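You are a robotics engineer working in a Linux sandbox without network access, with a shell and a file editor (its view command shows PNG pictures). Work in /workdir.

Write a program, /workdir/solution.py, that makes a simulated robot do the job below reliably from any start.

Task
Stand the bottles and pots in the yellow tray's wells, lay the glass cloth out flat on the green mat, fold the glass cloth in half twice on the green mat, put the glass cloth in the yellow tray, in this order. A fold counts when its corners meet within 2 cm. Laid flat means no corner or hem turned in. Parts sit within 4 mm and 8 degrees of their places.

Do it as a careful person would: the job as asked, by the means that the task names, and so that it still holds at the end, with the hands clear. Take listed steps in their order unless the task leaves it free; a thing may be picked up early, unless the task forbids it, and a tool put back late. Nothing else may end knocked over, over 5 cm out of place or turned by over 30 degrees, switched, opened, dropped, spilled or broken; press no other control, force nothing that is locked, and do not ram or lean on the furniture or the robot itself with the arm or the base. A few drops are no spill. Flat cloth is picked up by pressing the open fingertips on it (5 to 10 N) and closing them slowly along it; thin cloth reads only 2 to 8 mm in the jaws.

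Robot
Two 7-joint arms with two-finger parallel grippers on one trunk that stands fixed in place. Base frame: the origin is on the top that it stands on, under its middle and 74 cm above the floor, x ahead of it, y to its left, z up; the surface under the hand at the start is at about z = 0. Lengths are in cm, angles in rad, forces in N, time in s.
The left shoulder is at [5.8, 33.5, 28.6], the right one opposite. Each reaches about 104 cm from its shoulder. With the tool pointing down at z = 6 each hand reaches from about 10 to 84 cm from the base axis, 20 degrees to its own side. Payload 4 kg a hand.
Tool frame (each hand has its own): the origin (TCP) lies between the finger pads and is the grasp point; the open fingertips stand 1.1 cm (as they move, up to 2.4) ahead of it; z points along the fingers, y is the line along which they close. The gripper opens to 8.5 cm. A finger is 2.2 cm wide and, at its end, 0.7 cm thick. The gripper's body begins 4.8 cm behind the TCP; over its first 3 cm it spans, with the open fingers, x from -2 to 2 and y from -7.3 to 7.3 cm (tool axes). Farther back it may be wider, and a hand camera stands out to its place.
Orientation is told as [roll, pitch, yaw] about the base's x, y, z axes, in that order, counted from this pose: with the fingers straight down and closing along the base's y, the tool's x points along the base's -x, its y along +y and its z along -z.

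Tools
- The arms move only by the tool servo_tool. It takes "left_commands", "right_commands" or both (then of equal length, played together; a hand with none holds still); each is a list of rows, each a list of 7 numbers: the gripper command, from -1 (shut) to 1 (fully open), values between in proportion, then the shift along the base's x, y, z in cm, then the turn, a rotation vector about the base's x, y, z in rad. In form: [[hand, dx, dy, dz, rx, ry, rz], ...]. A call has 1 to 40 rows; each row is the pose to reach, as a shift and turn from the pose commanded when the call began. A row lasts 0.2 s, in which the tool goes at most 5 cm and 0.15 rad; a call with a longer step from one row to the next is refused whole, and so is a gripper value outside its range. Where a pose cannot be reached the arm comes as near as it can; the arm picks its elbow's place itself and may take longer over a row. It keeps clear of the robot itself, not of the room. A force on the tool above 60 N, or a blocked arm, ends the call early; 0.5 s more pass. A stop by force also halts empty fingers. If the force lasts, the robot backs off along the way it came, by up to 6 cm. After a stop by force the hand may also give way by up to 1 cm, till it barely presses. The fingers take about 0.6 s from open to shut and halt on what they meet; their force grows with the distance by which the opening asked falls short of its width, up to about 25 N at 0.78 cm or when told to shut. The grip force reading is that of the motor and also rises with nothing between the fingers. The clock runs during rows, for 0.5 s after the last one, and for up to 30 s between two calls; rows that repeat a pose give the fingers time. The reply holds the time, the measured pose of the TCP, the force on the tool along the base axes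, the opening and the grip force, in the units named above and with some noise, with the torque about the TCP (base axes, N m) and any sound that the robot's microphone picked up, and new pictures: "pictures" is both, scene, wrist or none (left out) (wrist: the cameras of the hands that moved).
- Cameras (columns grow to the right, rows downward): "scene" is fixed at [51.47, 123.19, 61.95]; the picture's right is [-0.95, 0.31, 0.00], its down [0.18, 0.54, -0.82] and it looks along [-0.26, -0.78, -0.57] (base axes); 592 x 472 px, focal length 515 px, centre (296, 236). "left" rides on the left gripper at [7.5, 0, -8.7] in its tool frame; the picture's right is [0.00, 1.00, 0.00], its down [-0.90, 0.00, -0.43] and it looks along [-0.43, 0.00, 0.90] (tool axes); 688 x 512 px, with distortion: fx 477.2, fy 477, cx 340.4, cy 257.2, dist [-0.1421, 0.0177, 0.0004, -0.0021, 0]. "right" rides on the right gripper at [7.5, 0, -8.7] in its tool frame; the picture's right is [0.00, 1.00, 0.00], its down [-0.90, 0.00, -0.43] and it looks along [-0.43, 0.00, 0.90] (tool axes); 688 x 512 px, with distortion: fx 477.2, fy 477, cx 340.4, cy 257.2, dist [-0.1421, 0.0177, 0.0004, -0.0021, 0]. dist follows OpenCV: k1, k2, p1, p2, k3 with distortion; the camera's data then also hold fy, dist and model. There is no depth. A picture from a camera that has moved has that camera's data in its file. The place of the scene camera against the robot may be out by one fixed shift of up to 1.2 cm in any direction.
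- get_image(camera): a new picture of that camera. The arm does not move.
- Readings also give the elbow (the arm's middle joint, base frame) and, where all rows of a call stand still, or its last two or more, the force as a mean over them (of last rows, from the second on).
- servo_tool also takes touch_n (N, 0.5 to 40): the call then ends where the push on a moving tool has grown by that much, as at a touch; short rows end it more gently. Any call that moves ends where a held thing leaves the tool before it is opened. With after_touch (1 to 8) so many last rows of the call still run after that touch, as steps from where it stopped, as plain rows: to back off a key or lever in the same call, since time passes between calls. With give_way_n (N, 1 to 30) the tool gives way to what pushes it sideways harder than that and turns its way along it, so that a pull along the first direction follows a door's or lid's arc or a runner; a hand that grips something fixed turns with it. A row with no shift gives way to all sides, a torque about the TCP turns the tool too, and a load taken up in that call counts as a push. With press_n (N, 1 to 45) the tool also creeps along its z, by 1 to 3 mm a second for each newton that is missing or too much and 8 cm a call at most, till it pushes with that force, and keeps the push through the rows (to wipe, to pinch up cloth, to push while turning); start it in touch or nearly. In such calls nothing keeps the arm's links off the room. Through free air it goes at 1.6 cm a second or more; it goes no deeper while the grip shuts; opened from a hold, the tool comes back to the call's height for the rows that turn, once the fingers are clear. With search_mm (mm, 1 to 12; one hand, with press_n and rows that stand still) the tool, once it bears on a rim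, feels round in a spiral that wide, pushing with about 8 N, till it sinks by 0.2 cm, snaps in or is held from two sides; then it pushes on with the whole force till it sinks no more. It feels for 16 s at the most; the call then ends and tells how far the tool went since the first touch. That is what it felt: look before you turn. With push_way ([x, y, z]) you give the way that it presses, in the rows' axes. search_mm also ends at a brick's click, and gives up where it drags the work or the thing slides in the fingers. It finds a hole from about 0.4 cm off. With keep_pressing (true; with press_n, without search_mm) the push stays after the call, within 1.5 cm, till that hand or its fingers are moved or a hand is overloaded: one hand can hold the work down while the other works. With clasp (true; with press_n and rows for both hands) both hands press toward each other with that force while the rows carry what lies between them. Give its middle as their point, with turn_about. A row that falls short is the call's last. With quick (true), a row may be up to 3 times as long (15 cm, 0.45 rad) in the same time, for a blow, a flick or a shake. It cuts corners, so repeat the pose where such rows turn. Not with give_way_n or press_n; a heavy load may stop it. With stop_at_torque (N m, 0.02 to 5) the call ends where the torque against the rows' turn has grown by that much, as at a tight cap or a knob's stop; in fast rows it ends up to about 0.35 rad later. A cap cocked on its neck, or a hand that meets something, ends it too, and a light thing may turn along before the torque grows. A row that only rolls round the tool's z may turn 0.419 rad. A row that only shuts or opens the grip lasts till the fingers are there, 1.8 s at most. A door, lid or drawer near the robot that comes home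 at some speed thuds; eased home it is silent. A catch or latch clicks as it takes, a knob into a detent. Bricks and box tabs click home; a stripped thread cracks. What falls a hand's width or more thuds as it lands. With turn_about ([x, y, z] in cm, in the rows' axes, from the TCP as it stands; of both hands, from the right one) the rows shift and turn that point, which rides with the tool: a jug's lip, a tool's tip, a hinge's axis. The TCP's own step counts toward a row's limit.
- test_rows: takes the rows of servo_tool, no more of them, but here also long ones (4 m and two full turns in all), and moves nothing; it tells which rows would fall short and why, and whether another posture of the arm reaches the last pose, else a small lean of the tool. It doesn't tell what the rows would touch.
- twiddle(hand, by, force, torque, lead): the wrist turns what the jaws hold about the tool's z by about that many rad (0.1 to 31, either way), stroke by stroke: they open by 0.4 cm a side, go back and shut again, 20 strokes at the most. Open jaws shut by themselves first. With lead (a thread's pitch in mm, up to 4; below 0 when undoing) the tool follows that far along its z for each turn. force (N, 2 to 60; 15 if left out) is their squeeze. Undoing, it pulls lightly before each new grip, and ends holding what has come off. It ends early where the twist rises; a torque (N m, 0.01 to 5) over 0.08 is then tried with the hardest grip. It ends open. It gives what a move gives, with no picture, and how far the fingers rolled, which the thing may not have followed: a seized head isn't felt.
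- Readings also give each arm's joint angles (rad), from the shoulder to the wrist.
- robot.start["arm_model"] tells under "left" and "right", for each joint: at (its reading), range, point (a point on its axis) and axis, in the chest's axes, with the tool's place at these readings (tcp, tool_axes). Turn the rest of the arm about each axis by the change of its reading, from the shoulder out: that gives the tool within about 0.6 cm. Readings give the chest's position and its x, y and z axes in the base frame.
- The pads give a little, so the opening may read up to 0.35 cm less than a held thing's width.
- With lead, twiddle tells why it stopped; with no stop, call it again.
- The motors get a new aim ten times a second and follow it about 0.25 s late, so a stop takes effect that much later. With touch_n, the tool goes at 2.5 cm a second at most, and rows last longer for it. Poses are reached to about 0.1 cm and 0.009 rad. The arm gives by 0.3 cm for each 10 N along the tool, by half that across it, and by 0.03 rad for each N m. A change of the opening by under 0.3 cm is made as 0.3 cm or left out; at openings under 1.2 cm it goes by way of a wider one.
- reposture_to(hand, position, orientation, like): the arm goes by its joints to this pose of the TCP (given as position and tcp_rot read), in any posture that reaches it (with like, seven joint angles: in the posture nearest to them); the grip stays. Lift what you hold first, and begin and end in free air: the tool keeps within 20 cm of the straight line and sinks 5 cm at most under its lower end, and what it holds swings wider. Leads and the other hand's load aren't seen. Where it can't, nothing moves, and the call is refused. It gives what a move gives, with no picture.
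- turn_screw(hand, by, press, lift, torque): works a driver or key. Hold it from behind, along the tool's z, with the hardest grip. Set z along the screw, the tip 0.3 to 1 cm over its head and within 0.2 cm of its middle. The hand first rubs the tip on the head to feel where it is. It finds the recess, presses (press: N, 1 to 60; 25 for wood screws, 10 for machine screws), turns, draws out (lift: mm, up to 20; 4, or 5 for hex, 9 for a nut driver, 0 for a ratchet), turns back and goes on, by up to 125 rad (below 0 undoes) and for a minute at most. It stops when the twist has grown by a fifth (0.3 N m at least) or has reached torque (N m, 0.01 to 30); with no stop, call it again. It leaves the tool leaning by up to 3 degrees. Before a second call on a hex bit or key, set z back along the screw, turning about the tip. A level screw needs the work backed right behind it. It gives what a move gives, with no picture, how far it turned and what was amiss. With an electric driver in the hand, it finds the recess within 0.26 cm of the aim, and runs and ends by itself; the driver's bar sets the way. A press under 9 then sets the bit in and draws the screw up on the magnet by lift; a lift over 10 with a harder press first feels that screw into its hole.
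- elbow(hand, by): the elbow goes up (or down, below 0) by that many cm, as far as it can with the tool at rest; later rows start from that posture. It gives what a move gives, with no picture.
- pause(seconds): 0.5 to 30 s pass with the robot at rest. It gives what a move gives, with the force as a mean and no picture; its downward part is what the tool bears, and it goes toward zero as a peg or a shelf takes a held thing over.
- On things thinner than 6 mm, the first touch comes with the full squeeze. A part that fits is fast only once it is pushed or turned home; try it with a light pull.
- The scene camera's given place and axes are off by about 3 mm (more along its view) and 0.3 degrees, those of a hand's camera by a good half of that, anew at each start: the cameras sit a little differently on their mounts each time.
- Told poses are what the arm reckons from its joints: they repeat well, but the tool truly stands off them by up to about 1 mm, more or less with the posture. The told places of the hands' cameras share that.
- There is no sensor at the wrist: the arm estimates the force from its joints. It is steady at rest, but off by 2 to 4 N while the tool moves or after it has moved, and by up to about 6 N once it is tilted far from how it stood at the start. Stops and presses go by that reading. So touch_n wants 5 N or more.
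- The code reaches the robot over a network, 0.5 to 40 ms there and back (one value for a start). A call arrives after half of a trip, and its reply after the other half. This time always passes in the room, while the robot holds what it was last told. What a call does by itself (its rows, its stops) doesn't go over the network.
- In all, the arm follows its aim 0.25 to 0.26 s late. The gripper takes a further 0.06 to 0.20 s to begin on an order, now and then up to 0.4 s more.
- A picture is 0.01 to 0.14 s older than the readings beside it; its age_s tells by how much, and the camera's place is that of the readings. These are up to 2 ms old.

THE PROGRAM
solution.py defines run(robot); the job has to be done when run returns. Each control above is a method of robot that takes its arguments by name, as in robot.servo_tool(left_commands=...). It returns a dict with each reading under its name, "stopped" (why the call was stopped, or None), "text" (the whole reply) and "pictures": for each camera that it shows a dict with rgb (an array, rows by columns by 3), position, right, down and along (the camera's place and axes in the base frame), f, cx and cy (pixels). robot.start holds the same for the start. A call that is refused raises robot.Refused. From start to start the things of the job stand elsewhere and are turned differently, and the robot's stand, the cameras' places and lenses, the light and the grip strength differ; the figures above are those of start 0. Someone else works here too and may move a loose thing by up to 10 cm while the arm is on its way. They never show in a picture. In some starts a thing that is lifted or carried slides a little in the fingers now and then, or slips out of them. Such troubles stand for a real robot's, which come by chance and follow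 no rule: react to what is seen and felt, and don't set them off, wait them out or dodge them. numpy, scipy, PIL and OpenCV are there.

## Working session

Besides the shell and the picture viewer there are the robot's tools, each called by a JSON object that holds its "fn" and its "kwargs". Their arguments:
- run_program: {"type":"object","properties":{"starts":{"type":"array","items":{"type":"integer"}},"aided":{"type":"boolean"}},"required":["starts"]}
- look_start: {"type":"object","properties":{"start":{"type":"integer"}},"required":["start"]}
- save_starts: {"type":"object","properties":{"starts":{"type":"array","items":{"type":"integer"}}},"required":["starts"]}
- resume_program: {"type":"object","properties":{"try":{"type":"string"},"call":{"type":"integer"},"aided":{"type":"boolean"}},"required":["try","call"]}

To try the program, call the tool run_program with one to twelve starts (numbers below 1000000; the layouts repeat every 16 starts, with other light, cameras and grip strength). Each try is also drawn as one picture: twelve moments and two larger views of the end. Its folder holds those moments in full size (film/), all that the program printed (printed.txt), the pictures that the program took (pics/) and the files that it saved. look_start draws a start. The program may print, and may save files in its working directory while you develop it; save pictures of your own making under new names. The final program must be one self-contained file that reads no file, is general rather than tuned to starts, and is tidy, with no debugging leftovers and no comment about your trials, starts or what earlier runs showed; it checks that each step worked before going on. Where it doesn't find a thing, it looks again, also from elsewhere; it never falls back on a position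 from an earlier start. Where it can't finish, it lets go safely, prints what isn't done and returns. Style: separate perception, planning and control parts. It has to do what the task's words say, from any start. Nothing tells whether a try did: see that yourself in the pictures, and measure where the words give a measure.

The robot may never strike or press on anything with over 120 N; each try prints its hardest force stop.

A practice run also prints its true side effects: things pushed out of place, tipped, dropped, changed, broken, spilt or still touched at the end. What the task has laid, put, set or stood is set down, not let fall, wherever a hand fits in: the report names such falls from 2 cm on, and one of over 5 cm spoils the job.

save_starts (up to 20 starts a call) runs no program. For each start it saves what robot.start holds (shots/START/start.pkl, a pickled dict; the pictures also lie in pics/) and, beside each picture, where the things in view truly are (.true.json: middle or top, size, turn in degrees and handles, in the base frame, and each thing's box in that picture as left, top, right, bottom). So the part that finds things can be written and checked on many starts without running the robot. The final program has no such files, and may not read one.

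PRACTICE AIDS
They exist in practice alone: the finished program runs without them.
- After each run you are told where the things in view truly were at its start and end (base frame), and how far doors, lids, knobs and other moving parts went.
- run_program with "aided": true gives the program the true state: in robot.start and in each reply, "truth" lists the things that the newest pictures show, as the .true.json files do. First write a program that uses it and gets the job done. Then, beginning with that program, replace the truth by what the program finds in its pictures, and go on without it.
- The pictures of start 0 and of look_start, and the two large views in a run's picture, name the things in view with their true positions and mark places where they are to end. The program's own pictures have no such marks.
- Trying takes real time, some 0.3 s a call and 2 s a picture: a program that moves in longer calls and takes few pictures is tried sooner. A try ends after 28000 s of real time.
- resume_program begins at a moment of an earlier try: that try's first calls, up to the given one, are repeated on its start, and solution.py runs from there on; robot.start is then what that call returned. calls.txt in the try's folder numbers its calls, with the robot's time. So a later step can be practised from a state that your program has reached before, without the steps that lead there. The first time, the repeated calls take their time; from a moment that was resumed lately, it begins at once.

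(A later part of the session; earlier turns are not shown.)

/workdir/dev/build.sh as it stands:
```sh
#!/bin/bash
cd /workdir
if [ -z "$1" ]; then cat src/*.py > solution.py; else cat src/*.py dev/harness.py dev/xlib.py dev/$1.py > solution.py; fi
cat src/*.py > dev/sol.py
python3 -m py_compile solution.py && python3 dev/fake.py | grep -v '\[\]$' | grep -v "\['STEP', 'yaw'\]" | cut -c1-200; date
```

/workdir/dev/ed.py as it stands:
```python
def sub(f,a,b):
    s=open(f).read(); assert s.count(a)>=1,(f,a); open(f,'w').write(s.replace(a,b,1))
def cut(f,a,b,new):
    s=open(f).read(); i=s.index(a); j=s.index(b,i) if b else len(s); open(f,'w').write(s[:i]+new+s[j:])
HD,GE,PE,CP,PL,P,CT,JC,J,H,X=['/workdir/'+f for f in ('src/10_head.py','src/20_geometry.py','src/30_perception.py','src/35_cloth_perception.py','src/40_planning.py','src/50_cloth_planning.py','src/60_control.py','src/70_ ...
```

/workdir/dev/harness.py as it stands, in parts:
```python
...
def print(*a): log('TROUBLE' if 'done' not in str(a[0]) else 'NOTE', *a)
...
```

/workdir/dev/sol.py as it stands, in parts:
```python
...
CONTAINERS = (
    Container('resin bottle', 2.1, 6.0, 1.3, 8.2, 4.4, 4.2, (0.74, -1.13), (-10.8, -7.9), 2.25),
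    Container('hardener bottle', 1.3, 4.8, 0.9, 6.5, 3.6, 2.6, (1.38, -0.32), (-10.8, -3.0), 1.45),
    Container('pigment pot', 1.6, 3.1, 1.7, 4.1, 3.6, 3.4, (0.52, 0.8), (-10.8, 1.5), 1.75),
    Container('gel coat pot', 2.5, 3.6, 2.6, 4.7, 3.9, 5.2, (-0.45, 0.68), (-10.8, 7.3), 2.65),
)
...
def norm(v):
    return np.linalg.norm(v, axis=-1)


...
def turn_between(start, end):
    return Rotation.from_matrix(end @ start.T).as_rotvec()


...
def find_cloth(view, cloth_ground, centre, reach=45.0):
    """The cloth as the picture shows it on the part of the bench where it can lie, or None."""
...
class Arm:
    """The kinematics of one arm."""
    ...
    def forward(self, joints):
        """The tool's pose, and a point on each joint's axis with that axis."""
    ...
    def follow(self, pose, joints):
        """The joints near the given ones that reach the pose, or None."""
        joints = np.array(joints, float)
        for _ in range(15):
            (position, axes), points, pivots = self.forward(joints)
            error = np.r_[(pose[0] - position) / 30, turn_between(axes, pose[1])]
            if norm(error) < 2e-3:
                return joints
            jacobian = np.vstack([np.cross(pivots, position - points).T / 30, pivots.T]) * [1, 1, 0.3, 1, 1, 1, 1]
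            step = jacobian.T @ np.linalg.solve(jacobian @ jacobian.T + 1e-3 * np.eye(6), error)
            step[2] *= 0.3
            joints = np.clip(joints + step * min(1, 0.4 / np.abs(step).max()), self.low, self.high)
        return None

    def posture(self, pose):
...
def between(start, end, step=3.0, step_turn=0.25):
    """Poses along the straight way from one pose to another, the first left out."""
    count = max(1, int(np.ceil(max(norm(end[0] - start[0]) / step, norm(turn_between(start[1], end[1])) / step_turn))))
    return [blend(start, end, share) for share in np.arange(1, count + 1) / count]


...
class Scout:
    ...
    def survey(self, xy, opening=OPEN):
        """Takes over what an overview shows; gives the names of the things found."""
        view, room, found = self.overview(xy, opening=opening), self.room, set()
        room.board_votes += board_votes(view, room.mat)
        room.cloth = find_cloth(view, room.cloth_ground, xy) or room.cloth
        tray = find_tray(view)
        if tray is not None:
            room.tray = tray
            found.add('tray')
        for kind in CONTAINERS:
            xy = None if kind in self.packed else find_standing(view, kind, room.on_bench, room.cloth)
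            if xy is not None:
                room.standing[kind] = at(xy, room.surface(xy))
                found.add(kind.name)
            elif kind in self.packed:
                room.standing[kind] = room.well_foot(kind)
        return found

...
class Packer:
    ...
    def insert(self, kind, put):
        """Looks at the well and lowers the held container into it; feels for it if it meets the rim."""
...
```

```bash
cd /workdir && cat dev/fe.py dev/e7.py | head -70; cat > dev/fitik.py <<'E'
import sys; sys.path.insert(0,'/workdir/dev')
import pickle, numpy as np, sol
from sol import *
np.set_printoptions(precision=2,suppress=True)
def follow(arm,pose,joints,W,lam):
    joints=np.array(joints,float)
    for _ in range(15):
        (position, axes), points, pivots = arm.forward(joints)
        error = np.r_[(pose[0] - position) / 30, turn_between(axes, pose[1])]
        if norm(error) < 2e-3: return joints
        J = np.vstack([np.cross(pivots, position - points).T / 30, pivots.T]) * W
        step = W*(J.T @ np.linalg.solve(J @ J.T + lam * np.eye(6), error))
        joints = np.clip(joints + step * min(1, 0.4 / np.abs(step).max()), arm.low, arm.high)
    return joints
for w3 in (0.3,0.6,1.0):
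  W=np.array([1,1,w3,1,1,1,1.]); errs=[]
  for s in range(4):
    st=pickle.load(open(f'/workdir/shots/{s}/start.pkl','rb'))
    D=pickle.load(open(f'/workdir/runs/055_start{s}/data.pkl','rb'))
    j=None
    for k,(tag,h,J,pose,el) in enumerate(D):
        arm=Arm(st,h)
        if tag.startswith('start') or tag in('elbow','roll','b'): j=J; prev=arm.forward(J)[0]; continue
        goal=arm.forward(J)[0]
        for p in between(prev,goal,3.0): j=follow(arm,p,j,W,1e-3)
        prev=goal
        e=arm.forward(j)[1][3]; errs.append(norm(e-el))
        if w3==1.0 and s<2: print(s,tag,h,J,j,el,e)
  print(w3,np.mean(errs),np.max(errs))
E
python3 dev/fitik.py
```

```text
from sol import *
import pickle, time
np.set_printoptions(precision=2, suppress=True, linewidth=200)
def room_for(s=0, mat=(23.5,43)):
    st=pickle.load(open('../shots/%d/start.pkl'%s,'rb'))
    arms={h:Arm(st,h) for h in HANDS}
    r=Room(arms); r.mat=Frame(np.array(mat,float),0); r.bench_edge=mat[0]+24; r.tray=Frame(np.array(mat)+[5,34.5],0)
    return r
from fe import *
MATS=[(23.5,43),(23.5,38),(23.5,33),(18.5,38)]
def mk(mat):
    r=room_for(0,mat)
    r.board_votes[[i for i, p in enumerate(BOARD_PLACES) if abs(p.origin[0] + 26.1) < .3 and p.origin[1] == 2 and p.yaw == 0][0]] = 1
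    for k in CONTAINERS: r.standing[k]=r.well_foot(k)
    return r
def rect(centre,yaw,size=(31.2,31.2)):
    c=Frame(np.array(centre,float),yaw).to_base(np.array(size)/2*[(-1,-1),(1,-1),(1,1),(-1,1)])
    b=np.vstack([np.linspace(c[i],c[(i+1)%4],200,endpoint=False) for i in range(4)])
    return Cloth(b,np.ones(len(b),bool))
def show(name,plan,t):
    if not plan: print('  ',name,'NONE %.1fs'%(time.time()-t)); return
    print('  ',name,plan[1].origin,'%.2f'%plan[1].yaw,{h[0]:'%s c%.2f lean%.2f end%s'%(p.grip.xy,heading(p.grip.closing),p.hold.lean,p.poses[-1][1][:2,2]) for h,p in plan[0].items()},'%.1fs'%(time.time()-t))
if __name__=='__main__':
  for mat in MATS:
    r=mk(mat); print(mat)
    r.cloth=c=rect((30,mat[1]-35),0.3); t=time.time(); p=plan_spreading(r,hem_pickups(c)); show('hem',p,t)
    r.cloth=c=rect(p[1].to_base((15.6,0)),0.05); t=time.time(); p2=plan_spreading(r,hem_pickups(c)); show('again',p2,t)
    t=time.time(); p=plan_first_fold(r,c.as_rectangle(r.bench_edge)); show('f1',p,t)
    if not p: continue
    r.cloth=c=rect(p[1].to_base((6.6,0)),0.03,(15.8,31.4)); t=time.time(); p=plan_second_fold(r,c.as_rectangle(r.bench_edge),-direction(p[1].yaw)); show('f2',p,t)
    if not p: continue
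    r.cloth=c=rect(p[1].to_base((6,0)),0.03,(15.8,15.9)); t=time.time(); p=plan_stow(r,c.as_rectangle(r.bench_edge),-direction(p[1].yaw)); show('stow',p,t)
0.3 1.7477694994731905 16.44677512620687
0.6 0.9842882994925253 14.495830041917321
0 a left [-0.54  0.3  -0.03  1.98  0.02  0.86  1.28] [-0.54  0.3  -0.03  1.98  0.02  0.86  1.29] [16.29, 39.8, 68.82] [16.32 39.79 68.8 ]
0 a left [-0.52  0.07 -0.05  1.95  0.01  1.12  1.25] [-0.51  0.07 -0.04  1.95  0.01  1.12  1.25] [8.31, 34.9, 70.61] [ 8.35 34.94 70.54]
0 a left [-0.45 -0.08 -0.11  1.83 -0.    1.39  1.13] [-0.45 -0.08 -0.11  1.83 -0.    1.39  1.13] [2.71, 31.99, 70.51] [ 2.69 31.99 70.51]
0 a left [-0.34 -0.22 -0.29  1.93 -0.06  1.43  0.85] [-0.35 -0.22 -0.29  1.93 -0.06  1.43  0.85] [-3.19, 30.4, 69.58] [-3.11 30.29 69.56]
0 a left [-0.24 -0.29 -0.55  1.94 -0.14  1.45  0.52] [-0.27 -0.29 -0.56  1.94 -0.15  1.46  0.53] [-6.0, 30.7, 68.89] [-6.07 30.33 68.8 ]
0 a left [-0.18 -0.55 -0.49  2.04 -0.24  1.59  0.53] [-0.2  -0.55 -0.49  2.04 -0.25  1.6   0.54] [-15.99, 29.73, 64.3] [-16.04  29.26  64.22]
0 c left [ 0.22 -0.52 -0.39  2.05 -0.18  1.57  0.23] [ 0.22 -0.52 -0.39  2.05 -0.18  1.57  0.23] [-14.42, 38.1, 65.1] [-14.4   38.07  65.02]
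0 d left [ 0.52  0.13 -0.04  1.88  0.    1.12  0.23] [ 0.53  0.13 -0.03  1.88  0.    1.12  0.24] [11.0, 30.78, 70.29] [11.01 30.72 70.29]
0 d left [ 0.45  0.17  0.    1.56 -0.01  1.41  0.34] [ 0.46  0.17  0.02  1.56 -0.01  1.41  0.34] [12.7, 30.38, 70.0] [12.65 30.27 70.04]
0 d left [ 0.34  0.39  0.04  1.34 -0.02  1.41  0.48] [ 0.36  0.39  0.07  1.34 -0.03  1.41  0.49] [21.5, 28.11, 67.4] [21.35 27.83 67.42]
0 d left [ 0.35  0.51  0.06  1.61 -0.04  1.02  0.5 ] [ 0.35  0.51  0.06  1.61 -0.04  1.02  0.5 ] [25.39, 26.51, 65.38] [25.36 26.41 65.36]
0 d left [ 0.51  0.32  0.02  2.   -0.01  0.82  0.3 ] [ 0.52  0.32  0.03  2.   -0.02  0.82  0.31] [17.71, 27.1, 68.61] [17.62 26.94 68.57]
0 d left [ 0.74  0.18 -0.07  2.27  0.02  0.68 -0.04] [ 0.77  0.18 -0.04  2.27  0.01  0.68 -0.03] [11.91, 28.3, 69.98] [11.81 28.13 69.97]
0 d left [ 0.98  0.   -0.22  2.24  0.    0.89 -0.41] [ 1.01  0.   -0.19  2.24  0.    0.89 -0.41] [6.41, 33.32, 70.72] [ 6.44 33.35 70.65]
0 e right [ 1.04  0.77  0.    1.06 -0.    1.3  -1.82] [ 1.03  0.77 -0.01  1.06  0.    1.3  -1.83] [21.4, -8.01, 58.7] [21.49 -8.09 58.75]
0 e right [ 1.03  0.55  0.    1.14  0.    1.46 -1.82] [ 1.03  0.55 -0.01  1.14  0.01  1.46 -1.82] [17.59, -14.39, 64.52] [ 17.77 -14.53  64.51]
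0 e right [ 1.    0.28 -0.    1.42  0.    1.44 -1.78] [ 0.99  0.28 -0.02  1.41  0.    1.44 -1.79] [12.9, -23.31, 69.0] [ 12.94 -23.44  68.97]
0 e right [ 0.94  0.    0.    1.76 -0.    1.39 -1.72] [ 0.94  0.   -0.01  1.76 -0.    1.39 -1.72] [6.4, -33.29, 70.72] [  6.44 -33.32  70.65]
0 e right [ 1.08 -0.12 -0.22  1.86 -0.02  1.4  -2.07] [ 1.1  -0.12 -0.21  1.86 -0.02  1.4  -2.08] [3.99, -37.82, 70.28] [  4.13 -37.85  70.33]
0 e right [ 0.94  0.06 -0.09  2.04  0.    1.05 -1.8 ] [ 0.97  0.05 -0.05  2.04  0.    1.05 -1.8 ] [7.8, -31.52, 70.62] [  7.73 -31.43  70.59]
0 e right [ 0.76  0.32 -0.01  2.01  0.    0.82 -1.55] [ 0.8   0.32  0.04  2.01 -0.02  0.82 -1.53] [15.89, -24.19, 68.52] [ 15.61 -23.85  68.51]
0 e right [ 0.61  0.59  0.02  1.81 -0.01  0.74 -1.36] [ 0.63  0.59  0.05  1.81 -0.04  0.74 -1.34] [25.61, -19.97, 63.51] [ 25.29 -19.52  63.46]
0 e right [ 0.58  0.65  0.02  1.76 -0.01  0.74 -1.34] [ 0.6   0.65  0.05  1.76 -0.05  0.75 -1.31] [27.48, -19.48, 62.1] [ 27.23 -19.03  62.12]
1 a left [-0.52  0.3   0.    1.98  0.01  0.86 -1.85] [-0.5   0.3   0.02  1.98 -0.    0.86 -1.84] [16.48, 39.61, 68.79] [16.65 39.43 68.8 ]
1 a left [-0.48  0.07 -0.01  1.95  0.01  1.12 -1.89] [-0.47  0.07  0.01  1.95  0.    1.12 -1.89] [8.31, 34.8, 70.61] [ 8.37 34.8  70.57]
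1 a left [-0.41 -0.08 -0.07  1.83 -0.01  1.39 -2.  ] [-0.4  -0.08 -0.06  1.83 -0.01  1.39 -2.  ] [2.59, 32.1, 70.51] [ 2.58 32.13 70.53]
1 a left [-0.31 -0.22 -0.26  1.93 -0.06  1.42 -2.28] [-0.3  -0.22 -0.25  1.93 -0.06  1.42 -2.29] [-3.1, 30.59, 69.61] [-3.07 30.8  69.63]
1 a left [-0.24 -0.29 -0.53  1.95 -0.15  1.45 -2.61] [-0.22 -0.28 -0.52  1.95 -0.14  1.44 -2.62] [-6.11, 30.73, 68.78] [-5.97 31.03 68.89]
1 a left [-0.18 -0.55 -0.48  2.05 -0.25  1.59 -2.59] [-0.15 -0.54 -0.47  2.05 -0.24  1.58 -2.62] [-16.09, 29.59, 64.2] [-15.89  30.32  64.44]
1 c left [ 0.02 -0.56 -0.44  2.05 -0.23  1.6  -2.76] [ 0.2  -0.52 -0.39  2.06 -0.19  1.57 -2.89] [-16.59, 34.11, 64.0] [-14.61  37.87  64.96]
1 d left [ 0.6   0.13  0.05  1.89 -0.    1.12 -2.9 ] [ 0.59  0.13  0.04  1.88 -0.    1.12 -2.9 ] [10.82, 30.39, 70.3] [10.83 30.42 70.32]
1 d left [ 0.54  0.17  0.1   1.57 -0.02  1.4  -2.8 ] [ 0.53  0.17  0.09  1.57 -0.01  1.4  -2.8 ] [12.3, 29.91, 70.09] [12.33 29.95 70.08]
1 d left [ 0.41  0.39  0.15  1.34 -0.06  1.4  -2.63] [ 0.41  0.39  0.13  1.34 -0.05  1.4  -2.63] [20.99, 27.0, 67.39] [21.01 27.13 67.47]
1 d left [ 0.42  0.5   0.15  1.62 -0.08  1.02 -2.61] [ 0.4   0.5   0.12  1.62 -0.07  1.02 -2.62] [24.79, 25.2, 65.41] [24.92 25.52 65.43]
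1 d left [ 0.61  0.31  0.14  2.   -0.05  0.82 -2.8 ] [ 0.58  0.31  0.1   2.   -0.04  0.82 -2.82] [17.0, 26.0, 68.6] [17.14 26.32 68.62]
1 d left [ 1.09  0.18  0.32  2.29 -0.08  0.68 -3.08] [ 1.09  0.18  0.33  2.29 -0.08  0.68 -3.02] [9.99, 26.51, 70.0] [10.03 26.48 69.97]
1 d left [ 2.73  0.31  1.87  2.28 -0.36  0.98 -3.01] [ 1.94 -0.02  0.73  2.27  0.03  0.89 -3.02] [-5.9, 26.4, 68.41] [ 6.87 33.33 70.67]
1 e right [ 1.02  0.78 -0.02  1.05  0.01  1.31  1.32] [ 1.02  0.78 -0.04  1.05  0.02  1.31  1.31] [21.72, -8.1, 58.7] [21.96 -8.24 58.65]
1 e right [ 1.    0.54 -0.04  1.15  0.02  1.45  1.32] [ 1.    0.54 -0.05  1.15  0.02  1.45  1.31] [18.11, -14.9, 64.6] [ 18.1  -14.99  64.65]
1 e right [ 0.95  0.28 -0.07  1.42  0.01  1.44  1.35] [ 0.96  0.28 -0.06  1.42  0.01  1.44  1.35] [13.3, -23.81, 69.01] [ 13.15 -23.74  69.02]
1 e right [ 0.87 -0.01 -0.07  1.76 -0.01  1.38  1.43] [ 0.9  -0.01 -0.04  1.76 -0.01  1.38  1.43] [6.29, -33.5, 70.68] [  6.24 -33.54  70.67]
1 e right [ 1.07 -0.13 -0.22  1.87 -0.03  1.4   1.08] [ 1.05 -0.13 -0.24  1.87 -0.03  1.4   1.08] [3.89, -38.0, 70.31] [  3.74 -37.98  70.32]
1 e right [ 0.94  0.05 -0.08  2.04 -0.    1.05  1.35] [ 0.93  0.05 -0.09  2.04 -0.    1.05  1.35] [7.7, -31.61, 70.6] [  7.68 -31.64  70.62]
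1 e right [ 0.75  0.32 -0.01  2.01 -0.01  0.81  1.61] [ 0.76  0.32  0.01  2.01 -0.01  0.82  1.61] [16.0, -24.41, 68.51] [ 15.84 -24.28  68.57]
1 e right [ 0.6   0.59  0.02  1.81 -0.03  0.74  1.8 ] [ 0.6   0.59  0.02  1.81 -0.03  0.74  1.8 ] [25.7, -20.1, 63.5] [ 25.65 -20.06  63.48]
1 e right [ 0.57  0.64  0.02  1.76 -0.02  0.74  1.82] [ 0.58  0.64  0.02  1.76 -0.03  0.74  1.83] [27.51, -19.7, 62.2] [ 27.44 -19.61  62.24]
1.0 0.3896139444439033 14.708661296511103
```

```bash
cd /workdir && cp -r src old/src_054 && python3 - <<'E'
import sys; sys.path.insert(0,'dev')
from ed import *
sub(PL,"""            jacobian = np.vstack([np.cross(pivots, position - points).T / 30, pivots.T]) * [1, 1, 0.3, 1, 1, 1, 1]
            step = jacobian.T @ np.linalg.solve(jacobian @ jacobian.T + 1e-3 * np.eye(6), error)
            step[2] *= 0.3
            joints = np.clip(joints + step * min(1, 0.4 / np.abs(step).max()), self.low, self.high)
        return None
""","""            jacobian = np.vstack([np.cross(pivots, position - points).T / 30, pivots.T])
            step = jacobian.T @ np.linalg.solve(jacobian @ jacobian.T + 1e-3 * np.eye(6), error)
            joints = joints + step * min(1, 0.4 / np.abs(step).max())
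        return None
""")
sub(PL,"""            if norm(error) < 2e-3:
                return joints
""","""            if norm(error) < 2e-3:
                return joints if np.all((self.low < joints) & (joints < self.high)) else None
""")
sub(PL,'''"""The joints near the given ones that reach the pose, or None."""''','''"""The joints with which the arm, moving as little as it can, comes to the pose, or None."""''')
sub(JC,"""        room.cloth = find_cloth(view, room.cloth_ground, xy) or room.cloth
        tray""","""        if len(self.packed) < len(CONTAINERS):
            room.cloth = find_cloth(view, room.cloth_ground, xy) or room.cloth
        tray""")
E
dev/build.sh; cd dev; python3 lg2.py '054*' | cut -c1-220 | head -150
```

```text
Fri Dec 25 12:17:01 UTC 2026
054_start0 T226 | v25 A265 pair(2/3) r-0.9>h0 p80/56 | v28 A439 pair(3/2) r3.7>h-1 p17/59 | v31 A915 hem(3/3) r2.2>M0 p35/21 | v35 A928 x2 hem(3/3) r4.6>h2 p24/21 <stopped in row 2 (left hand): the arm was block> <stoppe
054_start1 !the resin bottle did not find its well !the pigment pot is no longer where it stoo T300 | v34 A249 pair(4/3) r1.3>h0 p20/23 | v37 A445 pair(3/3) r4.5>h1 p27/23 | v40 A708 pair(3/2) r-0.0>h0 p31/35 | v43 A571 
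054_start2 T233 | v25 A325 pair(3/7) r0.4>h0 !the cloth is no longer where it lay | v27 A319 single(1) r-2.8>h-1 p65 | v29 A549 pair(2/3) r4.6>h2 p25/21 | v32 A780 hem(3/3) r6.1>M0 p21/15 | v36 A820 hem(3/2) r6.1>M0 p15/
054_start3 T206 | v25 A290 pair(3/1) r0.8>h0 p33/18 | v28 A682 pair(4/3) r0.4>h-1 REF !the right arm found no way | v29 A644 pair(3/4) r4.6>h2 p11/22 p22 | v32 A969 pair(4/4) r3.2>h-1 p18/18 | v35 A943 31.1x30.5 m1.6 b23
054_start4 T239 | v25 A409 single(3) r-1.6>h-1 p24 | v27 A433 pair(5/1) r3.3>h2 p36/28 | v30 A656 pair(1/3) r2.8>h-1 p56/32 | v33 A711 23.7x30.1 m1.4 b4/15/7/17 pair(3/6) r4.9>h1 p44/28 | v36 A736 23.6x31.6 m1.4 b10/20/3
054_start5 T196 | v24 A279 pair(3/3) r1.6>h0 p70/38 <stopped in row 6 (left hand): the arm was block> | v27 A572 x1 hem(3/3) r6.3>h1 p19/16 | v30 A932 31.1x30.4 m1.7 b6/-6/9/2 hem(2/3) r6.8>M0 p19/19 | v33 A883 31.4x28.2
054_start6 T200 | v24 A331 pair(3/9) r-1.3>h0 p0/24 p20 | v27 A557 pair(3/3) r5.3>h-1 p20/40 | v30 A716 pair(3/3) r3.9>h2 p20/20 | v33 A943 hem(3/3) r6.9>M0 p20/24 <slip> | v36 A979 31.2x31.6 m1.2 b15/0/10/-1 F0 iron(16,
054_start7 T205 | v24 A261 pair(diag 2/2) r1.8>h2 p41/20 | v27 A608 pair(3/7) r3.0>h0 p32/52 | v30 A720 hem(3/3) r6.6>M0 p20/36 | v33 A983 31.1x31.6 m0.9 b11/2/7/0 F0 iron(16,27) | v36 A978 31.4x31.5 m0.6 b6/2/8/0 F0 x2 
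054_start8 !the gel coat pot is no longer where it sto T219 | v27 A254 pair(diag 3/2) r1.1>h2 p3/25 p15 | v30 A324 pair(7/3) r-0.8>h0 p25/31 | v33 A535 pair(9/2) r0.7>h1 p31/19 | v36 A739 pair(1/3) r4.9>h2 p19/25 | v39 A
054_start9 !the gel coat pot is no longer where it sto T222 | v27 A222 pair(3/3) r-1.4>h0 p41/20 | v30 A383 pair(5/3) r0.8>h-1 p64/20 | v33 A742 hem(3/3) r6.8>M0 p20/20 | v36 A976 31.2x31.4 m1.8 b22/0/5/1 F0 iron(17,27) 
054_start10 T204 | v24 A235 pair(2/3) r2.4>h1 p83/26 | v27 A272 pair(3/3) r2.8>h2 p32/19 | v30 A580 hem(3/3) r6.0>M0 p19/19 | v34 A954 30.9x31.3 m1.9 b7/2/7/26 F0 iron(13,48) | v36 A980 31.4x31.6 m0.5 b7/4/5/0 F0 crease 
054_start11 !the gel coat pot is no longer where it sto T248 | v30 A322 single(23) r-1.7>h-1 !the cloth is no longer where it lay | v32 A246 pair(3/2) r0.2>h2 <stopped in row 3 (left hand): the force on the > p21/47 | v3
```

```bash
cd /workdir/dev; python3 lg2.py '054_start[0345]' | fold -w 250; cat pv.py ba.py; cat harness.py | head -120
```

```text
054_start0 T226 | v25 A265 pair(2/3) r-0.9>h0 p80/56 | v28 A439 pair(3/2) r3.7>h-1 p17/59 | v31 A915 hem(3/3) r2.2>M0 p35/21 | v35 A928 x2 hem(3/3) r4.6>h2 p24/21 <stopped in row 2 (left hand): the arm was block> <stopped in row 2 (left hand): the ar
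m was block> <stopped in row 2 (left hand): the arm was block> !the hands were held up with the cloth | v39 A334 x1 single(1) r-1.6>h-1 p24 | v41 A439 hem(5/5) r6.4>h2 p45/53 | v44 A563 pair(3/3) r3.3>h1 p28/49 | v47 A672 pair(2/7) r2.3>h2 p63/63 | v
50 A650 pair(3/3) r3.5>h0 p77/21 | v53 A943 31.0x31.2 m2.4 b4/18/4/34 F0 x1 hem(3/3) r4.2>h2 p24/21 | v56 A966 hem(3/3) r5.3>M0 p21/21 | v59 A957 31.0x31.3 m1.9 b21/10/3/27 F0 iron(17,28) | v61 A959 31.0x31.5 m2.2 b3/11/2/32 F0 iron(38,27) | v63 A980
 31.3x31.4 m1.5 b2/6/3/21 F0 x1 hem(3/3) r6.9>h2 p21/21 <stopped in row 37 (left hand): the arm was bloc> <stopped in row 3 (left hand): the arm was block> <stopped in row 2 (left hand): the arm was block> !the hands were held up with the cloth | v67
 A251 x1 pair(diag 4/2) r1.4>h2 p38/28 | v70 A416 pair(diag 3/3) r3.5>h0 p21/21 | v73 A392 pair(diag 3/4) r-0.7>h2 p17/73 | v76 A363 pair(diag 5/3) r2.3>h0 p45/21 | v79 A405 pair(1/2) r0.1>h2 p53/53 | v82 A356 pair(3/3) r3.6>h2 p53/24 | v85 A391 pair
(diag 3/3) r2.3>h0 p45/38 | v88 A437 pair(2/4) r1.1>h2 p24/28 not done:
054_start3 T206 | v25 A290 pair(3/1) r0.8>h0 p33/18 | v28 A682 pair(4/3) r0.4>h-1 REF !the right arm found no way | v29 A644 pair(3/4) r4.6>h2 p11/22 p22 | v32 A969 pair(4/4) r3.2>h-1 p18/18 | v35 A943 31.1x30.5 m1.6 b23/0/14/1 F0 hem(3/2) r2.8>M0 p1
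8/18 | v39 A964 31.2x31.4 m1.8 b25/2/9/13 F0 iron(15,28) | v41 A982 31.6x31.6 m0.9 b12/3/7/6 F0 iron(13,28) <stopped in row 13 (right hand): the force on th> <None right hand out of reach, approached as far> | v43 A968 31.6x31.4 m0.6 b8/3/9/6 F0 x2 h
em(3/3) r6.8>h2 p0/18 p7 LOST7/18 !the cloth is not in the fingers | v46 A974 31.5x31.4 m0.7 b10/1/5/6 F0 x3 hem(3/2) r3.5>M0 p18/22 | v49 A981 31.5x31.5 m1.9 b12/2/4/24 F0 iron(17,26) | v51 A990 31.5x31.5 m0.8 b10/0/4/8 F0 iron(16,48) | v53 A997 31.
6x31.6 m0.8 b10/-1/6/1 F0 crease r0.0>M0 p18/18 | v56 A509 16.0x31.9 m0.3 b5/0/3/4 F1 g1.2 slide | v58 A462 31.7x16.0 m0.2 b4/1/1/3 F1 g1.8 slide | v60 A459 31.7x15.9 m0.2 b4/2/1/3 F1 g2.0 edge[0.22,0.18] | v61 A261 15.9x16.4 m0.3 b4/3/4/5 F2 g4.2 sl
ide | v64 A216 15.8x16.5 m0.4 b3/2/2/5 F2 g4.2 edge[0.85] <None left hand out of reach, approached as far > | v66 A245 16.0x15.4 m0.5 b2/2/2/7 F2 g4.1 !the hands find no way to slide the cloth | v68 A245 15.9x15.5 m0.6 b2/2/3/7 F2 g4.1 !the hands fin
d no way to slide the cloth | v70 A244 15.9x15.4 m0.5 b3/1/2/6 F2 g4.1 !the hands find no way to slide the cloth | v72 A245 15.9x15.4 m0.5 b2/2/3/6 F2 g4.1 !the hands find no way to slide the cloth | v74 A244 15.9x15.4 m0.5 b2/1/2/7 F2 g4.1 !the hand
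s find no way to slide the cloth not done:
054_start4 T239 | v25 A409 single(3) r-1.6>h-1 p24 | v27 A433 pair(5/1) r3.3>h2 p36/28 | v30 A656 pair(1/3) r2.8>h-1 p56/32 | v33 A711 23.7x30.1 m1.4 b4/15/7/17 pair(3/6) r4.9>h1 p44/28 | v36 A736 23.6x31.6 m1.4 b10/20/3/14 pair(5/6) r4.0>h2 p28/20 |
 v39 A716 23.1x31.5 m1.6 b6/21/9/17 pair(4/3) r2.6>h0 p24/16 | v42 A968 31.3x31.4 m2.5 b9/0/2/37 hem(3/3) r4.6>M0 p64/20 | v45 A990 31.6x31.8 m2.3 b33/4/12/1 F0 iron(18,29) | v48 A984 31.4x31.7 m2.1 b30/3/12/1 F0 x1 hem(3/3) r6.6>h2 p16/20 <stopped i
n row 37 (left hand): the arm was bloc> <stopped in row 2 (left hand): the arm was block> <stopped in row 2 (left hand): the arm was block> !the hands were held up with the cloth | v52 A328 x1 pair(diag 6/2) r3.4>h1 p0/56 p0 LOST0/56 !the cloth is no
t in the fingers | v55 A344 pair(diag 3/3) r1.2>h2 p20/0 p4 LOST20/4 !the cloth is not in the fingers | v58 A371 12.9x31.3 m1.2 b6/6/12/34 hem(3/3) r5.9>h2 p20/52 | v61 A533 pair(3/3) r2.9>h2 p20/64 | v64 A550 pair(diag 3/2) r1.7>h0 p80/28 | v67 A552
 pair(diag 3/3) r3.4>h-1 p68/68 | v70 A557 pair(3/4) r2.6>h-1 p20/68 | v73 A606 pair(diag 11/5) r2.1>h0 p28/20 | v76 A583 pair(10/1) r3.7>h0 p76/20 | v79 A567 pair(diag 3/1) r3.7>h2 p20/20 | v82 A844 hem(2/2) r2.9>M0 p20/20 | v85 A861 27.4x31.5 m1.5 
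b16/2/17/-4 x1 hem(3/2) r3.8>h2 p16/20 <stopped in row 38 (left hand): the arm was bloc> <stopped in row 2 (left hand): the arm was block> <stopped in row 2 (left hand): the arm was block> !the hands were held up with the cloth | v89 A350 x2 pair(3/4
) r0.2>h2 p20/24 not done:
054_start5 T196 | v24 A279 pair(3/3) r1.6>h0 p70/38 <stopped in row 6 (left hand): the arm was block> | v27 A572 x1 hem(3/3) r6.3>h1 p19/16 | v30 A932 31.1x30.4 m1.7 b6/-6/9/2 hem(2/3) r6.8>M0 p19/19 | v33 A883 31.4x28.2 m2.4 b9/15/12/-0 x1 hem(3/3) 
r4.4>M0 p19/19 | v36 A967 31.1x31.4 m1.4 b17/3/8/-3 F0 iron(16,23) | v38 A980 31.4x31.5 m0.8 b3/4/10/-1 F0 iron(37,44) | v40 A984 31.5x31.5 m0.3 b4/3/2/-1 F0 crease r0.0>M0 p19/19 | v43 A507 15.9x31.9 m0.3 b4/4/2/2 F1 g1.4 slide | v45 A461 31.7x15.9 
m0.3 b2/1/3/2 F1 g1.4 slide | v47 A457 31.7x15.9 m0.3 b2/1/3/2 F1 g1.4 edge[0.19,0.26] | v48 A258 15.8x16.3 m0.4 b3/4/6/3 F2 g2.1 slide !the cloth is no longer where it lay | v51 A258 15.8x16.4 m0.5 b2/3/7/3 F2 g2.1 slide !the cloth is no longer wher
e it lay | v54 A258 15.8x16.4 m0.5 b2/3/7/4 F2 g2.1 slide !the cloth is no longer where it lay | v57 A258 15.8x16.4 m0.5 b2/3/7/3 F2 g2.1 slide !the cloth is no longer where it lay | v60 A258 15.8x16.4 m0.5 b2/3/7/3 F2 g2.1 slide !the cloth is no lon
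ger where it lay | v63 A258 15.8x16.4 m0.5 b2/3/7/3 F2 g2.1 slide !the cloth is no longer where it lay | v66 A257 15.8x16.4 m0.5 b2/3/7/4 F2 g2.1 slide !the cloth is no longer where it lay | v69 A258 15.8x16.4 m0.5 b2/3/7/3 F2 g2.1 slide !the cloth i
s no longer where it lay | v72 A257 15.8x16.4 m0.4 b2/3/7/3 F2 g2.1 slide !the cloth is no longer where it lay | v75 A258 15.8x16.4 m0.5 b2/3/7/3 F2 g2.1 slide !the cloth is no longer where it lay | v78 A258 15.8x16.4 m0.5 b2/3/7/3 F2 g2.1 slide !the
 cloth is no longer where it lay | v81 A257 15.8x16.4 m0.5 b2/3/7/3 F2 g2.1 slide !the cloth is no longer where it lay not done:
"""pv.py cols scale run k... : whole pictures with true corners"""
from util import *
from fe import *
import sys
ims=[]
for a in sys.argv[3:]:
    if not a.isdigit(): run=a; continue
    k=int(a); v=loadview('../runs/%s/v%03d.pkl'%(run,k)); im=v.rgb.copy()
    C=v.d['truth'].get('glass cloth',{}).get('own_corners',[])
    for i,q in enumerate(C):
        p=tuple(int(a) for a in v.project(np.array(q))); cv2.drawMarker(im,p,(255,0,0),cv2.MARKER_CROSS,10,1); cv2.putText(im,str(i),p,0,0.5,(255,0,0),1)
    if v.eye[2]>40 and len(C):
        c=v.project(np.array(v.d['truth']['glass cloth'].get('centre',np.mean(C,0)))).astype(int); im=np.pad(im,((200,200),(200,200),(0,0)))[c[1]+200-128:c[1]+200+128,c[0]+200-172:c[0]+200+172]; im=cv2.resize(im,None,fx=2,fy=2)
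    im=cv2.resize(im,None,fx=float(sys.argv[2]),fy=float(sys.argv[2]),interpolation=cv2.INTER_AREA); cv2.putText(im,'%s v%d'%(run.split('start')[-1],k),(3,13),0,0.45,(255,0,0),1); ims.append(im)
save(tile(ims,int(sys.argv[1])))
"""ba.py cols run:v ... : before/after of lays, from above, with pinches"""
from util import *
from fe import *
import sys
args=sys.argv[2:]; sys.argv=['',*{a.split(':')[0] for a in args}]
from tab import rows
ims=[]
for a in args:
    run,k=a.split(':')
    for r,p,act,c in rows:
        if r==run and (k=='*' or k==act['name'] or k==str(p['v'])):
            for s in (p,c):
                v=loadview('../runs/%s/v%03d.pkl'%(run,s['v'])); room=room_of(v); m=np.array(v.d['truth']['glass cloth']['centre'][:2]); cl=find_cloth(v,room.cloth_ground,m)
                m=(cl.points.min(0)+cl.points.max(0))/2
                im=draw_cloth(v,cl,m-21,m+21,0.2,text='%s v%d'%(run.split('start')[1],s['v']))[:208,:208].copy()
                if s is p:
                    for xy in act['xy']: cv2.circle(im,tuple(int(x) for x in ((xy-m+21)/0.2)[::-1]),7,(0,160,0),2)
                    cv2.putText(im,act['name']+' '+'/'.join('%.2f'%x for x in act['pinch']),(3,203),0,0.45,(255,255,0),1)
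                ims.append(im)
save(tile(ims,8))

# ---------------------------------------------------------------- development harness
import builtins as _bi, time as _time, traceback as _tb, pickle as _pk
np.set_printoptions(precision=2, suppress=True, linewidth=200)
_LOG = open('log.txt', 'a'); _T0 = _time.time(); _S = {'t': 0, 'n': 0, 'truth': {}, 'k': 0}
def log(*a):
    _bi.print('[%3d %.0f/%.0f]' % (_S['n'], _S['t'], _time.time() - _T0), *a, file=_LOG, flush=True)
_ARM = {'left': {'at': [-0.42132, 0.4482, 0.39008, 1.32279, -0.16773, 1.40237, -2.33717], 'range': [[-3.05433, 3.05433], [-2.19911, 2.19911], [-3.05433, 3.05433], [0.03491, 2.53073], [-3.05433, 3.05433], [-2.04204, 2.04204], [-3.05433, 3.05433]], 'point': [[6.0, 33.0, -12.83], [5.78, 33.49, 0.0], [13.84, 37.8, 18.96], [22.6, 41.08, 37.82], [37.29, 55.44, 34.23], [44.55, 62.95, 32.46], [44.56, 62.94, 15.71]], 'axis': [[0.0, 0.0, -1.0], [-0.409, 0.9125, 0.0], [0.3954, 0.1772, 0.9012], [-0.6909, 0.7039, 0.1648], [0.6837, 0.7103, -0.1672], [-0.7204, 0.6935, 0.0002], [0.0001, 0.0004, -1.0]], 'slides': [False, False, False, False, False, False, False], 'tcp': [44.56, 62.95, 1.51], 'tool_axes': [[-1.0, 0.0001, -0.0001], [0.0001, 1.0, 0.0004], [0.0001, 0.0004, -1.0]]}, 'right': {'at': [0.8861, 0.40108, 0.05637, 1.23325, -0.02129, 1.50639, 2.30872], 'range': [[-3.05433, 3.05433], [-2.19911, 2.19911], [-3.05433, 3.05433], [0.03491, 2.53073], [-3.05433, 3.05433], [-2.04204, 2.04204], [-3.05433, 3.05433]], 'point': [[6.0, -33.0, -12.83], [6.42, -33.34, 0.0], [12.11, -27.38, 19.37], [16.83, -20.59, 38.73], [30.35, -4.77, 37.4], [37.45, 3.06, 36.73], [37.47, 3.08, 19.99]], 'axis': [[0.0, 0.0, 1.0], [-0.7746, 0.6325, 0.0], [-0.2469, -0.3024, -0.9206], [-0.7405, 0.6717, -0.022], [-0.6715, -0.7383, 0.063], [-0.7398, 0.6728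, -0.0008], [-0.0016, -0.0005, 1.0]], 'slides': [False, False, False, False, False, False, False], 'tcp': [37.49, 3.09, 5.78], 'tool_axes': [[-1.0, 0.0002, -0.0016], [0.0002, 1.0, 0.0005], [0.0016, 0.0005, -1.0]]}}
class Spy:
    def __init__(self, robot):
        self.r = robot; self.start = robot.start; self.Refused = robot.Refused
        self.note(robot.start)
        _S['key'] = round(truth('hardener bottle').get('centre', [0, 0])[1] * 10)
        self.resumed = robot.start.get('time', 0) > 1
        if 'arm_model' not in self.start: self.start = dict(self.start, arm_model=_ARM)
    def note(self, r):
        _S['t'] = r.get('time', _S['t'])
        if 'left_joint angles' in r: _S['joints'] = r['left_joint angles'], r['right_joint angles']
        if isinstance(r.get('truth'), list):
            for t in r['truth']:
                _S['truth'][t['name'] + ('_top' if 'top' in t else '')] = t
    def __getattr__(self, name):
        def call(**kw):
            try:
                r = getattr(self.r, name)(**kw)
            except self.r.Refused as e:
                log('REFUSED', name, e, kw if name != 'servo_tool' else '', _S.get('joints')); raise
            if name != 'test_rows': _S['n'] += 1
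            self.note(r)
            extra = [l for l in r['text'].split('\n') if any(w in l for w in ('reach', 'sound', 'heard', 'left the', 'search', 'felt', 'slid', 'slip'))]
            if r.get('stopped') or extra:
                log('  .', name, str(r.get('stopped'))[:95], ' | '.join(extra)[:200], r.get('left_position'), r.get('right_position'))
            return r
        return call
def truth(name):
    return _S['truth'].get(name, {})
def _short(v):
    if isinstance(v, Container): return v.name
    if isinstance(v, Frame): return 'F(%s %.3f)' % (v.origin, v.yaw)
    if isinstance(v, View): return 'view'
    if callable(v): return 'f'
    if isinstance(v, Cloth): return 'cloth'
    if isinstance(v, np.ndarray): return str(v) if v.size < 9 else 'arr'
    if isinstance(v, (float, np.floating)): return '%.2f' % v
    if isinstance(v, (tuple, list, set)): return '(' + ', '.join(_short(x) for x in list(v)[:6]) + ')'
    if isinstance(v, dict): return '{' + ', '.join('%s: %s' % (_short(k), _short(x)) for k, x in v.items()) + '}'
    return str(v)[:100]
def trace(owner, name, skip=0, after=None):
    f = owner[name] if isinstance(owner, dict) else getattr(owner, name)
    def g(*a, **k):
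        try:
            r = f(*a, **k)
        except Trouble as e:
            log(name, 'TROUBLE', e); raise
        log(name, _short(a[skip:]), '->', _short(r), after(a, r) if after else '')
        return r
    if isinstance(owner, dict): owner[name] = g
    else: setattr(owner, name, g)
_look = Rig.look
def _spy_look(self, hand, target=None):
    v = _look(self, hand, target)
    _S['k'] += 1; v.k = _S['k']
    ok, clear = cv2.imencode('.png', v.clear)
    ok, rgb = cv2.imencode('.png', v.rgb)
    _pk.dump(dict(rgb=rgb, clear=clear, axes=v.axes, eye=v.eye, focal=v.focal, centre=v.centre, dist=v.dist, mat_colour=self.mat_colour[hand], n=_S['n'], hand=hand,
                  truth=dict(_S['truth']), poses={h: self.pose(h) for h in HANDS}, openings={h: self.opening(h) for h in HANDS}, mat=self.room.mat and (self.room.mat.origin, self.room.mat.yaw), edge=self.room.bench_edge), open('v%03d.pkl' % v.k, 'wb'))
    return v
Rig.look = _spy_look
G = globals()
for n in ('find_mat', 'find_tray', 'mount_error_from'): trace(G, n, 1)
trace(G, 'plan_holds', 1)
for n in ('take', 'insert', 'put_aside', 'bring_out'):
    trace(Packer, n, 1, lambda a, r: (a[0].rig.opening('left'), a[0].rig.pose('left')[0], [(truth(k.name).get('centre'), truth(k.name).get('tilt')) for k in a if isinstance(k, Container)]))
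def cloth_truth():
    t = truth('glass cloth'); return (t.get('lies_open'), t.get('own_corners'))
trace(Folder, 'look_at_cloth', 1, lambda a, r: ('v%d' % _S['k'], int(r.area), int(sum(t.square for t in r.tips)), _short(tuple(r.as_rectangle(a[0].room.bench_edge))[:2] + tuple(r.as_rectangle(a[0].room.bench_edge))[3:]), cloth_truth()))
trace(Folder, 'look_closely', 3, lambda a, r: 'v%d' % _S['k'])
_plan_lay = plan_lay
def plan_lay(room, pickup, goals):
    t = _time.time(); r = _plan_lay(room, pickup, goals)
    log('PICKUP', pickup.name.replace(' ', '_'), bool(r), [g[0].xy for g in pickup.grips], r and _short(r[1]), 'r%.1f %.1fs' % (pickup.rating, _time.time() - t))
    return r
def snap(rig, hand, tag):
    rig.look(hand)
    log('SNAP', 'v%d' % _S['k'], tag, rig.opening(hand), rig.pose(hand)[0], cloth_truth())
_perform = Folder.perform
def _spy_perform(self, plan, *a, **k):
    if plan: log('PERFORM', {h: (_short(p.grip.xy), _short(p.hold), _short(p.poses[-1][0]), _short(p.poses[-1][1][:2, 2])) for h, p in plan[0].items()})
    return _perform(self, plan, *a, **k)
Folder.perform = _spy_perform
_pinch = Folder.pinch
def _spy_pinch(self, parts):
    try: return _pinch(self, parts)
    finally:
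        log('PINCH', [self.rig.opening(h) for h in parts])
        if SNAPS:
            for h in parts: snap(self.rig, h, 'pinched-' + h[0])
Folder.pinch = _spy_pinch
_unpinch = Folder.unpinch
def _spy_unpinch(self, parts):
    log('LANDED', [self.rig.opening(h) for h in parts])
    if SNAPS:
        for h in parts: snap(self.rig, h, 'landed-' + h[0])
    _unpinch(self, parts)
Folder.unpinch = _spy_unpinch
_persist = persist
def print(*a): log('TROUBLE' if 'done' not in str(a[0]) else 'NOTE', *a)
def persist(step, recover, tries):
    if step.__qualname__.startswith('Folder'): log('BEGUN'); tries = CLOTH_TRIES
    return _persist(step, recover, tries)
CLOTH_TRIES = 40
_run = run
def run(robot):
    try: _run(Spy(robot))
    except Exception: log(_tb.format_exc())
trace(Scout, 'check_wells', 1, lambda a, r: (len(a[0].packed), [(truth(k.name).get('centre'), truth(k.name).get('tilt')) for k in CONTAINERS]))
def resumed(robot, mat, mount=(0, 0, 0)):
    spy = Spy(robot); scout = Scout(Rig(spy)); room = scout.room
    room.mat = Frame(np.array(mat, float), 0); room.bench_edge = mat[0] + 24; room.tray = Frame(np.array(mat) + [5, 34.5], 0)
    room.board_votes[[i for i, p in enumerate(BOARD_PLACES) if abs(p.origin[0] + 26.1) < .3 and p.origin[1] == 2 and p.yaw == 0][0]] = 1
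```

```bash
cd /workdir/dev; cat lg2.py; sed -n 120,200p harness.py; python3 - <<'E'
import pickle
d=pickle.load(open('../runs/054_start3/v053.pkl','rb')); print(d['truth']['glass cloth'])
d=pickle.load(open('../runs/054_start3/v061.pkl','rb')); print(d['truth']['glass cloth'])
E
python3 pv.py 3 0.75 054_start3 53 56 58 60 61 64
```

```text
"""lg2.py pattern: compact story of the cloth stage"""
import sys,glob,re,ast,numpy as np
def nums(s): return [float(x) for x in re.findall(r'-?\d+\.?\d*(?:e-?\d+)?',s)]
for pat in sys.argv[1:]:
  for run in sorted(glob.glob('/workdir/runs/'+pat),key=lambda r:(r.split('_start')[0],int(r.split('start')[1]))):
    out=[]; begun=False; C=None; nx=0
    for l in open(run+'/log.txt'):
        b=l.split('] ',1)[-1].strip()
        if b.startswith('BEGUN'): begun=True; out.append('T'+l.split(']')[0].split()[-1].split('/')[0])
        if not begun:
            if b.startswith('TROUBLE') or 'REFUSED' in b: out.append('!'+b[8:50].split(';')[0])
            continue
        if b.startswith('look_at_cloth') and '->' in b:
            m=re.search(r"'v(\d+)', (\d+), ",b); t=re.search(r"\((\d[\d.]*), (\[\[.*\]\])\)",b)
            C=np.array(ast.literal_eval(t.group(2))) if t else None
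            sh=nums(b.split("'(F(")[1].split("'")[0]); out.append('\n  v%s A%s'%(m.group(1),m.group(2)))
            if sh[5]<2.6 and int(m.group(2))>880 or sh[5]<1.7: out.append('%.1fx%.1f m%.1f b%s'%(sh[3],sh[4],sh[5],'/'.join('%.0f'%(10*x) for x in sh[6:10])))
        elif b.startswith('folds_seen'):
            f=b.split('-> ')[1].split()[0]
            if f!='None':
                g=nums(b.split('gaps')[1].split('z')[0]); out.append('F'+f+('' if f=='0' else ' g%.1f'%(g[1] if f=='1' else g[5])))
        elif b.startswith('PICKUP'):
            if b.split()[2]!='True': nx+=1; continue
            xy=np.array([nums(x) for x in re.findall(r'array\(\[([^\]]*)\]',b)]); g=nums(b.split('F(')[1])
            s='x%d '%nx*(nx>0)+b.split()[1]; nx=0
            if C is not None and b.split()[1]!='crease':
                d=np.linalg.norm(xy[:,None]-C[None,:,:2],axis=-1); k=d.argmin(1)
                s+='(%s%s)'%('' if len(k)==1 else ['same ','','diag ',''][(k[0]-k[1])%4],'/'.join('%.0f'%x for x in d.min(1)))
            out.append(s+' r%.1f>%s%.0f'%(g[3],'M' if g[1]>25 and abs(g[2])<.1 else 'h',g[2]/np.pi*2))
        elif b.startswith('PINCH'): out.append('p'+'/'.join('%.0f'%(100*x) for x in nums(b)))
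        elif b.startswith('LANDED'):
            if min(nums(b))<0.1: out.append('LOST'+'/'.join('%.0f'%(100*x) for x in nums(b)))
        elif b.startswith('IRON'): out.append('iron(%.0f,%.0f)'%tuple(nums(b.split('[')[1])[:2]))
        elif b.startswith('SLIDE'): out.append('slide')
        elif b.startswith('EASE 0'): out.append('edge'+b[8:].replace(' ',''))
        elif b.startswith('TROUBLE'): out.append('!'+b[8:70].split(';')[0])
        elif b.startswith('REFUSED'): out.append('REF')
        elif b.startswith('NOTE'): out.append(b[5:14])
        elif b.startswith('. '): out.append('<'+('slip' if 'held thing' in b else b[13:60])+'>')
        elif 'Error' in l: out.append(l.strip())
    print(run.split('/')[-1],' '.join(out).replace(' \n  ',' | '))
    room.board_votes[[i for i, p in enumerate(BOARD_PLACES) if abs(p.origin[0] + 26.1) < .3 and p.origin[1] == 2 and p.yaw == 0][0]] = 1
    scout.packed = set(CONTAINERS)
    for k in CONTAINERS: room.standing[k] = room.well_foot(k)
    scout.rig.mount_error['left'] = np.r_[mount, 0, 0, 0][:6]
    log('BEGUN')
    return scout

def gaps():
    c = np.array(truth('glass cloth').get('own_corners', np.zeros((4, 3))))
    return np.sort(cdist(c, c)[np.triu_indices(4, 1)]), c[:, 2]
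_let_go = Folder.let_go
def _spy_let_go(self, hands):
    _let_go(self, hands)
    if SNAPS:
        for h in hands: snap(self.rig, h, 'risen-' + h[0])
Folder.let_go = _spy_let_go
SNAPS = False
trace(Folder, 'folds_seen', 9, lambda a, r: 'gaps %s z %s' % gaps())

_iron = Folder.iron
def _spy_iron(self, parts):
    log('IRON', {h: (_short(p.grip.xy), _short(p.hold)) for h, p in parts.items()}); _iron(self, parts)
Folder.iron = _spy_iron
import os as _os, re as _re
_m = _re.search(r'start(\d+)', _os.getcwd()); START = int(_m.group(1)) if _m else -1

_slide = Folder.slide
def _spy_slide(self, parts):
    if parts: log('SLIDE', {h: (_short(p.grip.xy), _short(p.hold), _short(p.poses[-1][0])) for h, p in parts.items()})
    _slide(self, parts)
Folder.slide = _spy_slide
_ease = Rig.ease
def _spy_ease(self, goals, opening):
    def pics(tag):
        for h in goals: state(self, tag + '-' + h[0], h)
    if SNAPS: pics('before%.0f' % opening)
    r = _ease(self, goals, opening); log('EASE', opening, [self.opening(h) for h in goals])
    if SNAPS: pics('after%.0f' % opening)
    return r
Rig.ease = _spy_ease
{'name': 'glass cloth', 'centre': [27.5, 37.5, 0.4], 'corners': [[43.8, 22.0, 0.4], [42.4, 53.4, 1.1], [11.0, 52.7, 0.4], [14.3, 21.8, 1.4]], 'top_z': 2.5, 'own_corners': [[43.8, 22.0, 0.4], [42.4, 53.4, 1.1], [11.0, 52.7, 0.4], [13.7, 22.8, 2.5]], 'lies_open': 0.99}
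{'name': 'glass cloth', 'centre': [26.3, 35.8, 0.7], 'corners': [[34.6, 43.0, 1.0], [18.9, 43.4, 0.4], [18.7, 27.6, 0.4], [33.9, 27.3, 1.5]], 'top_z': 2.4, 'own_corners': [[19.3, 43.6, 1.2], [19.4, 43.3, 1.0], [18.9, 43.4, 0.4], [21.6, 40.8, 2.4]], 'lies_open': 0.26}
```

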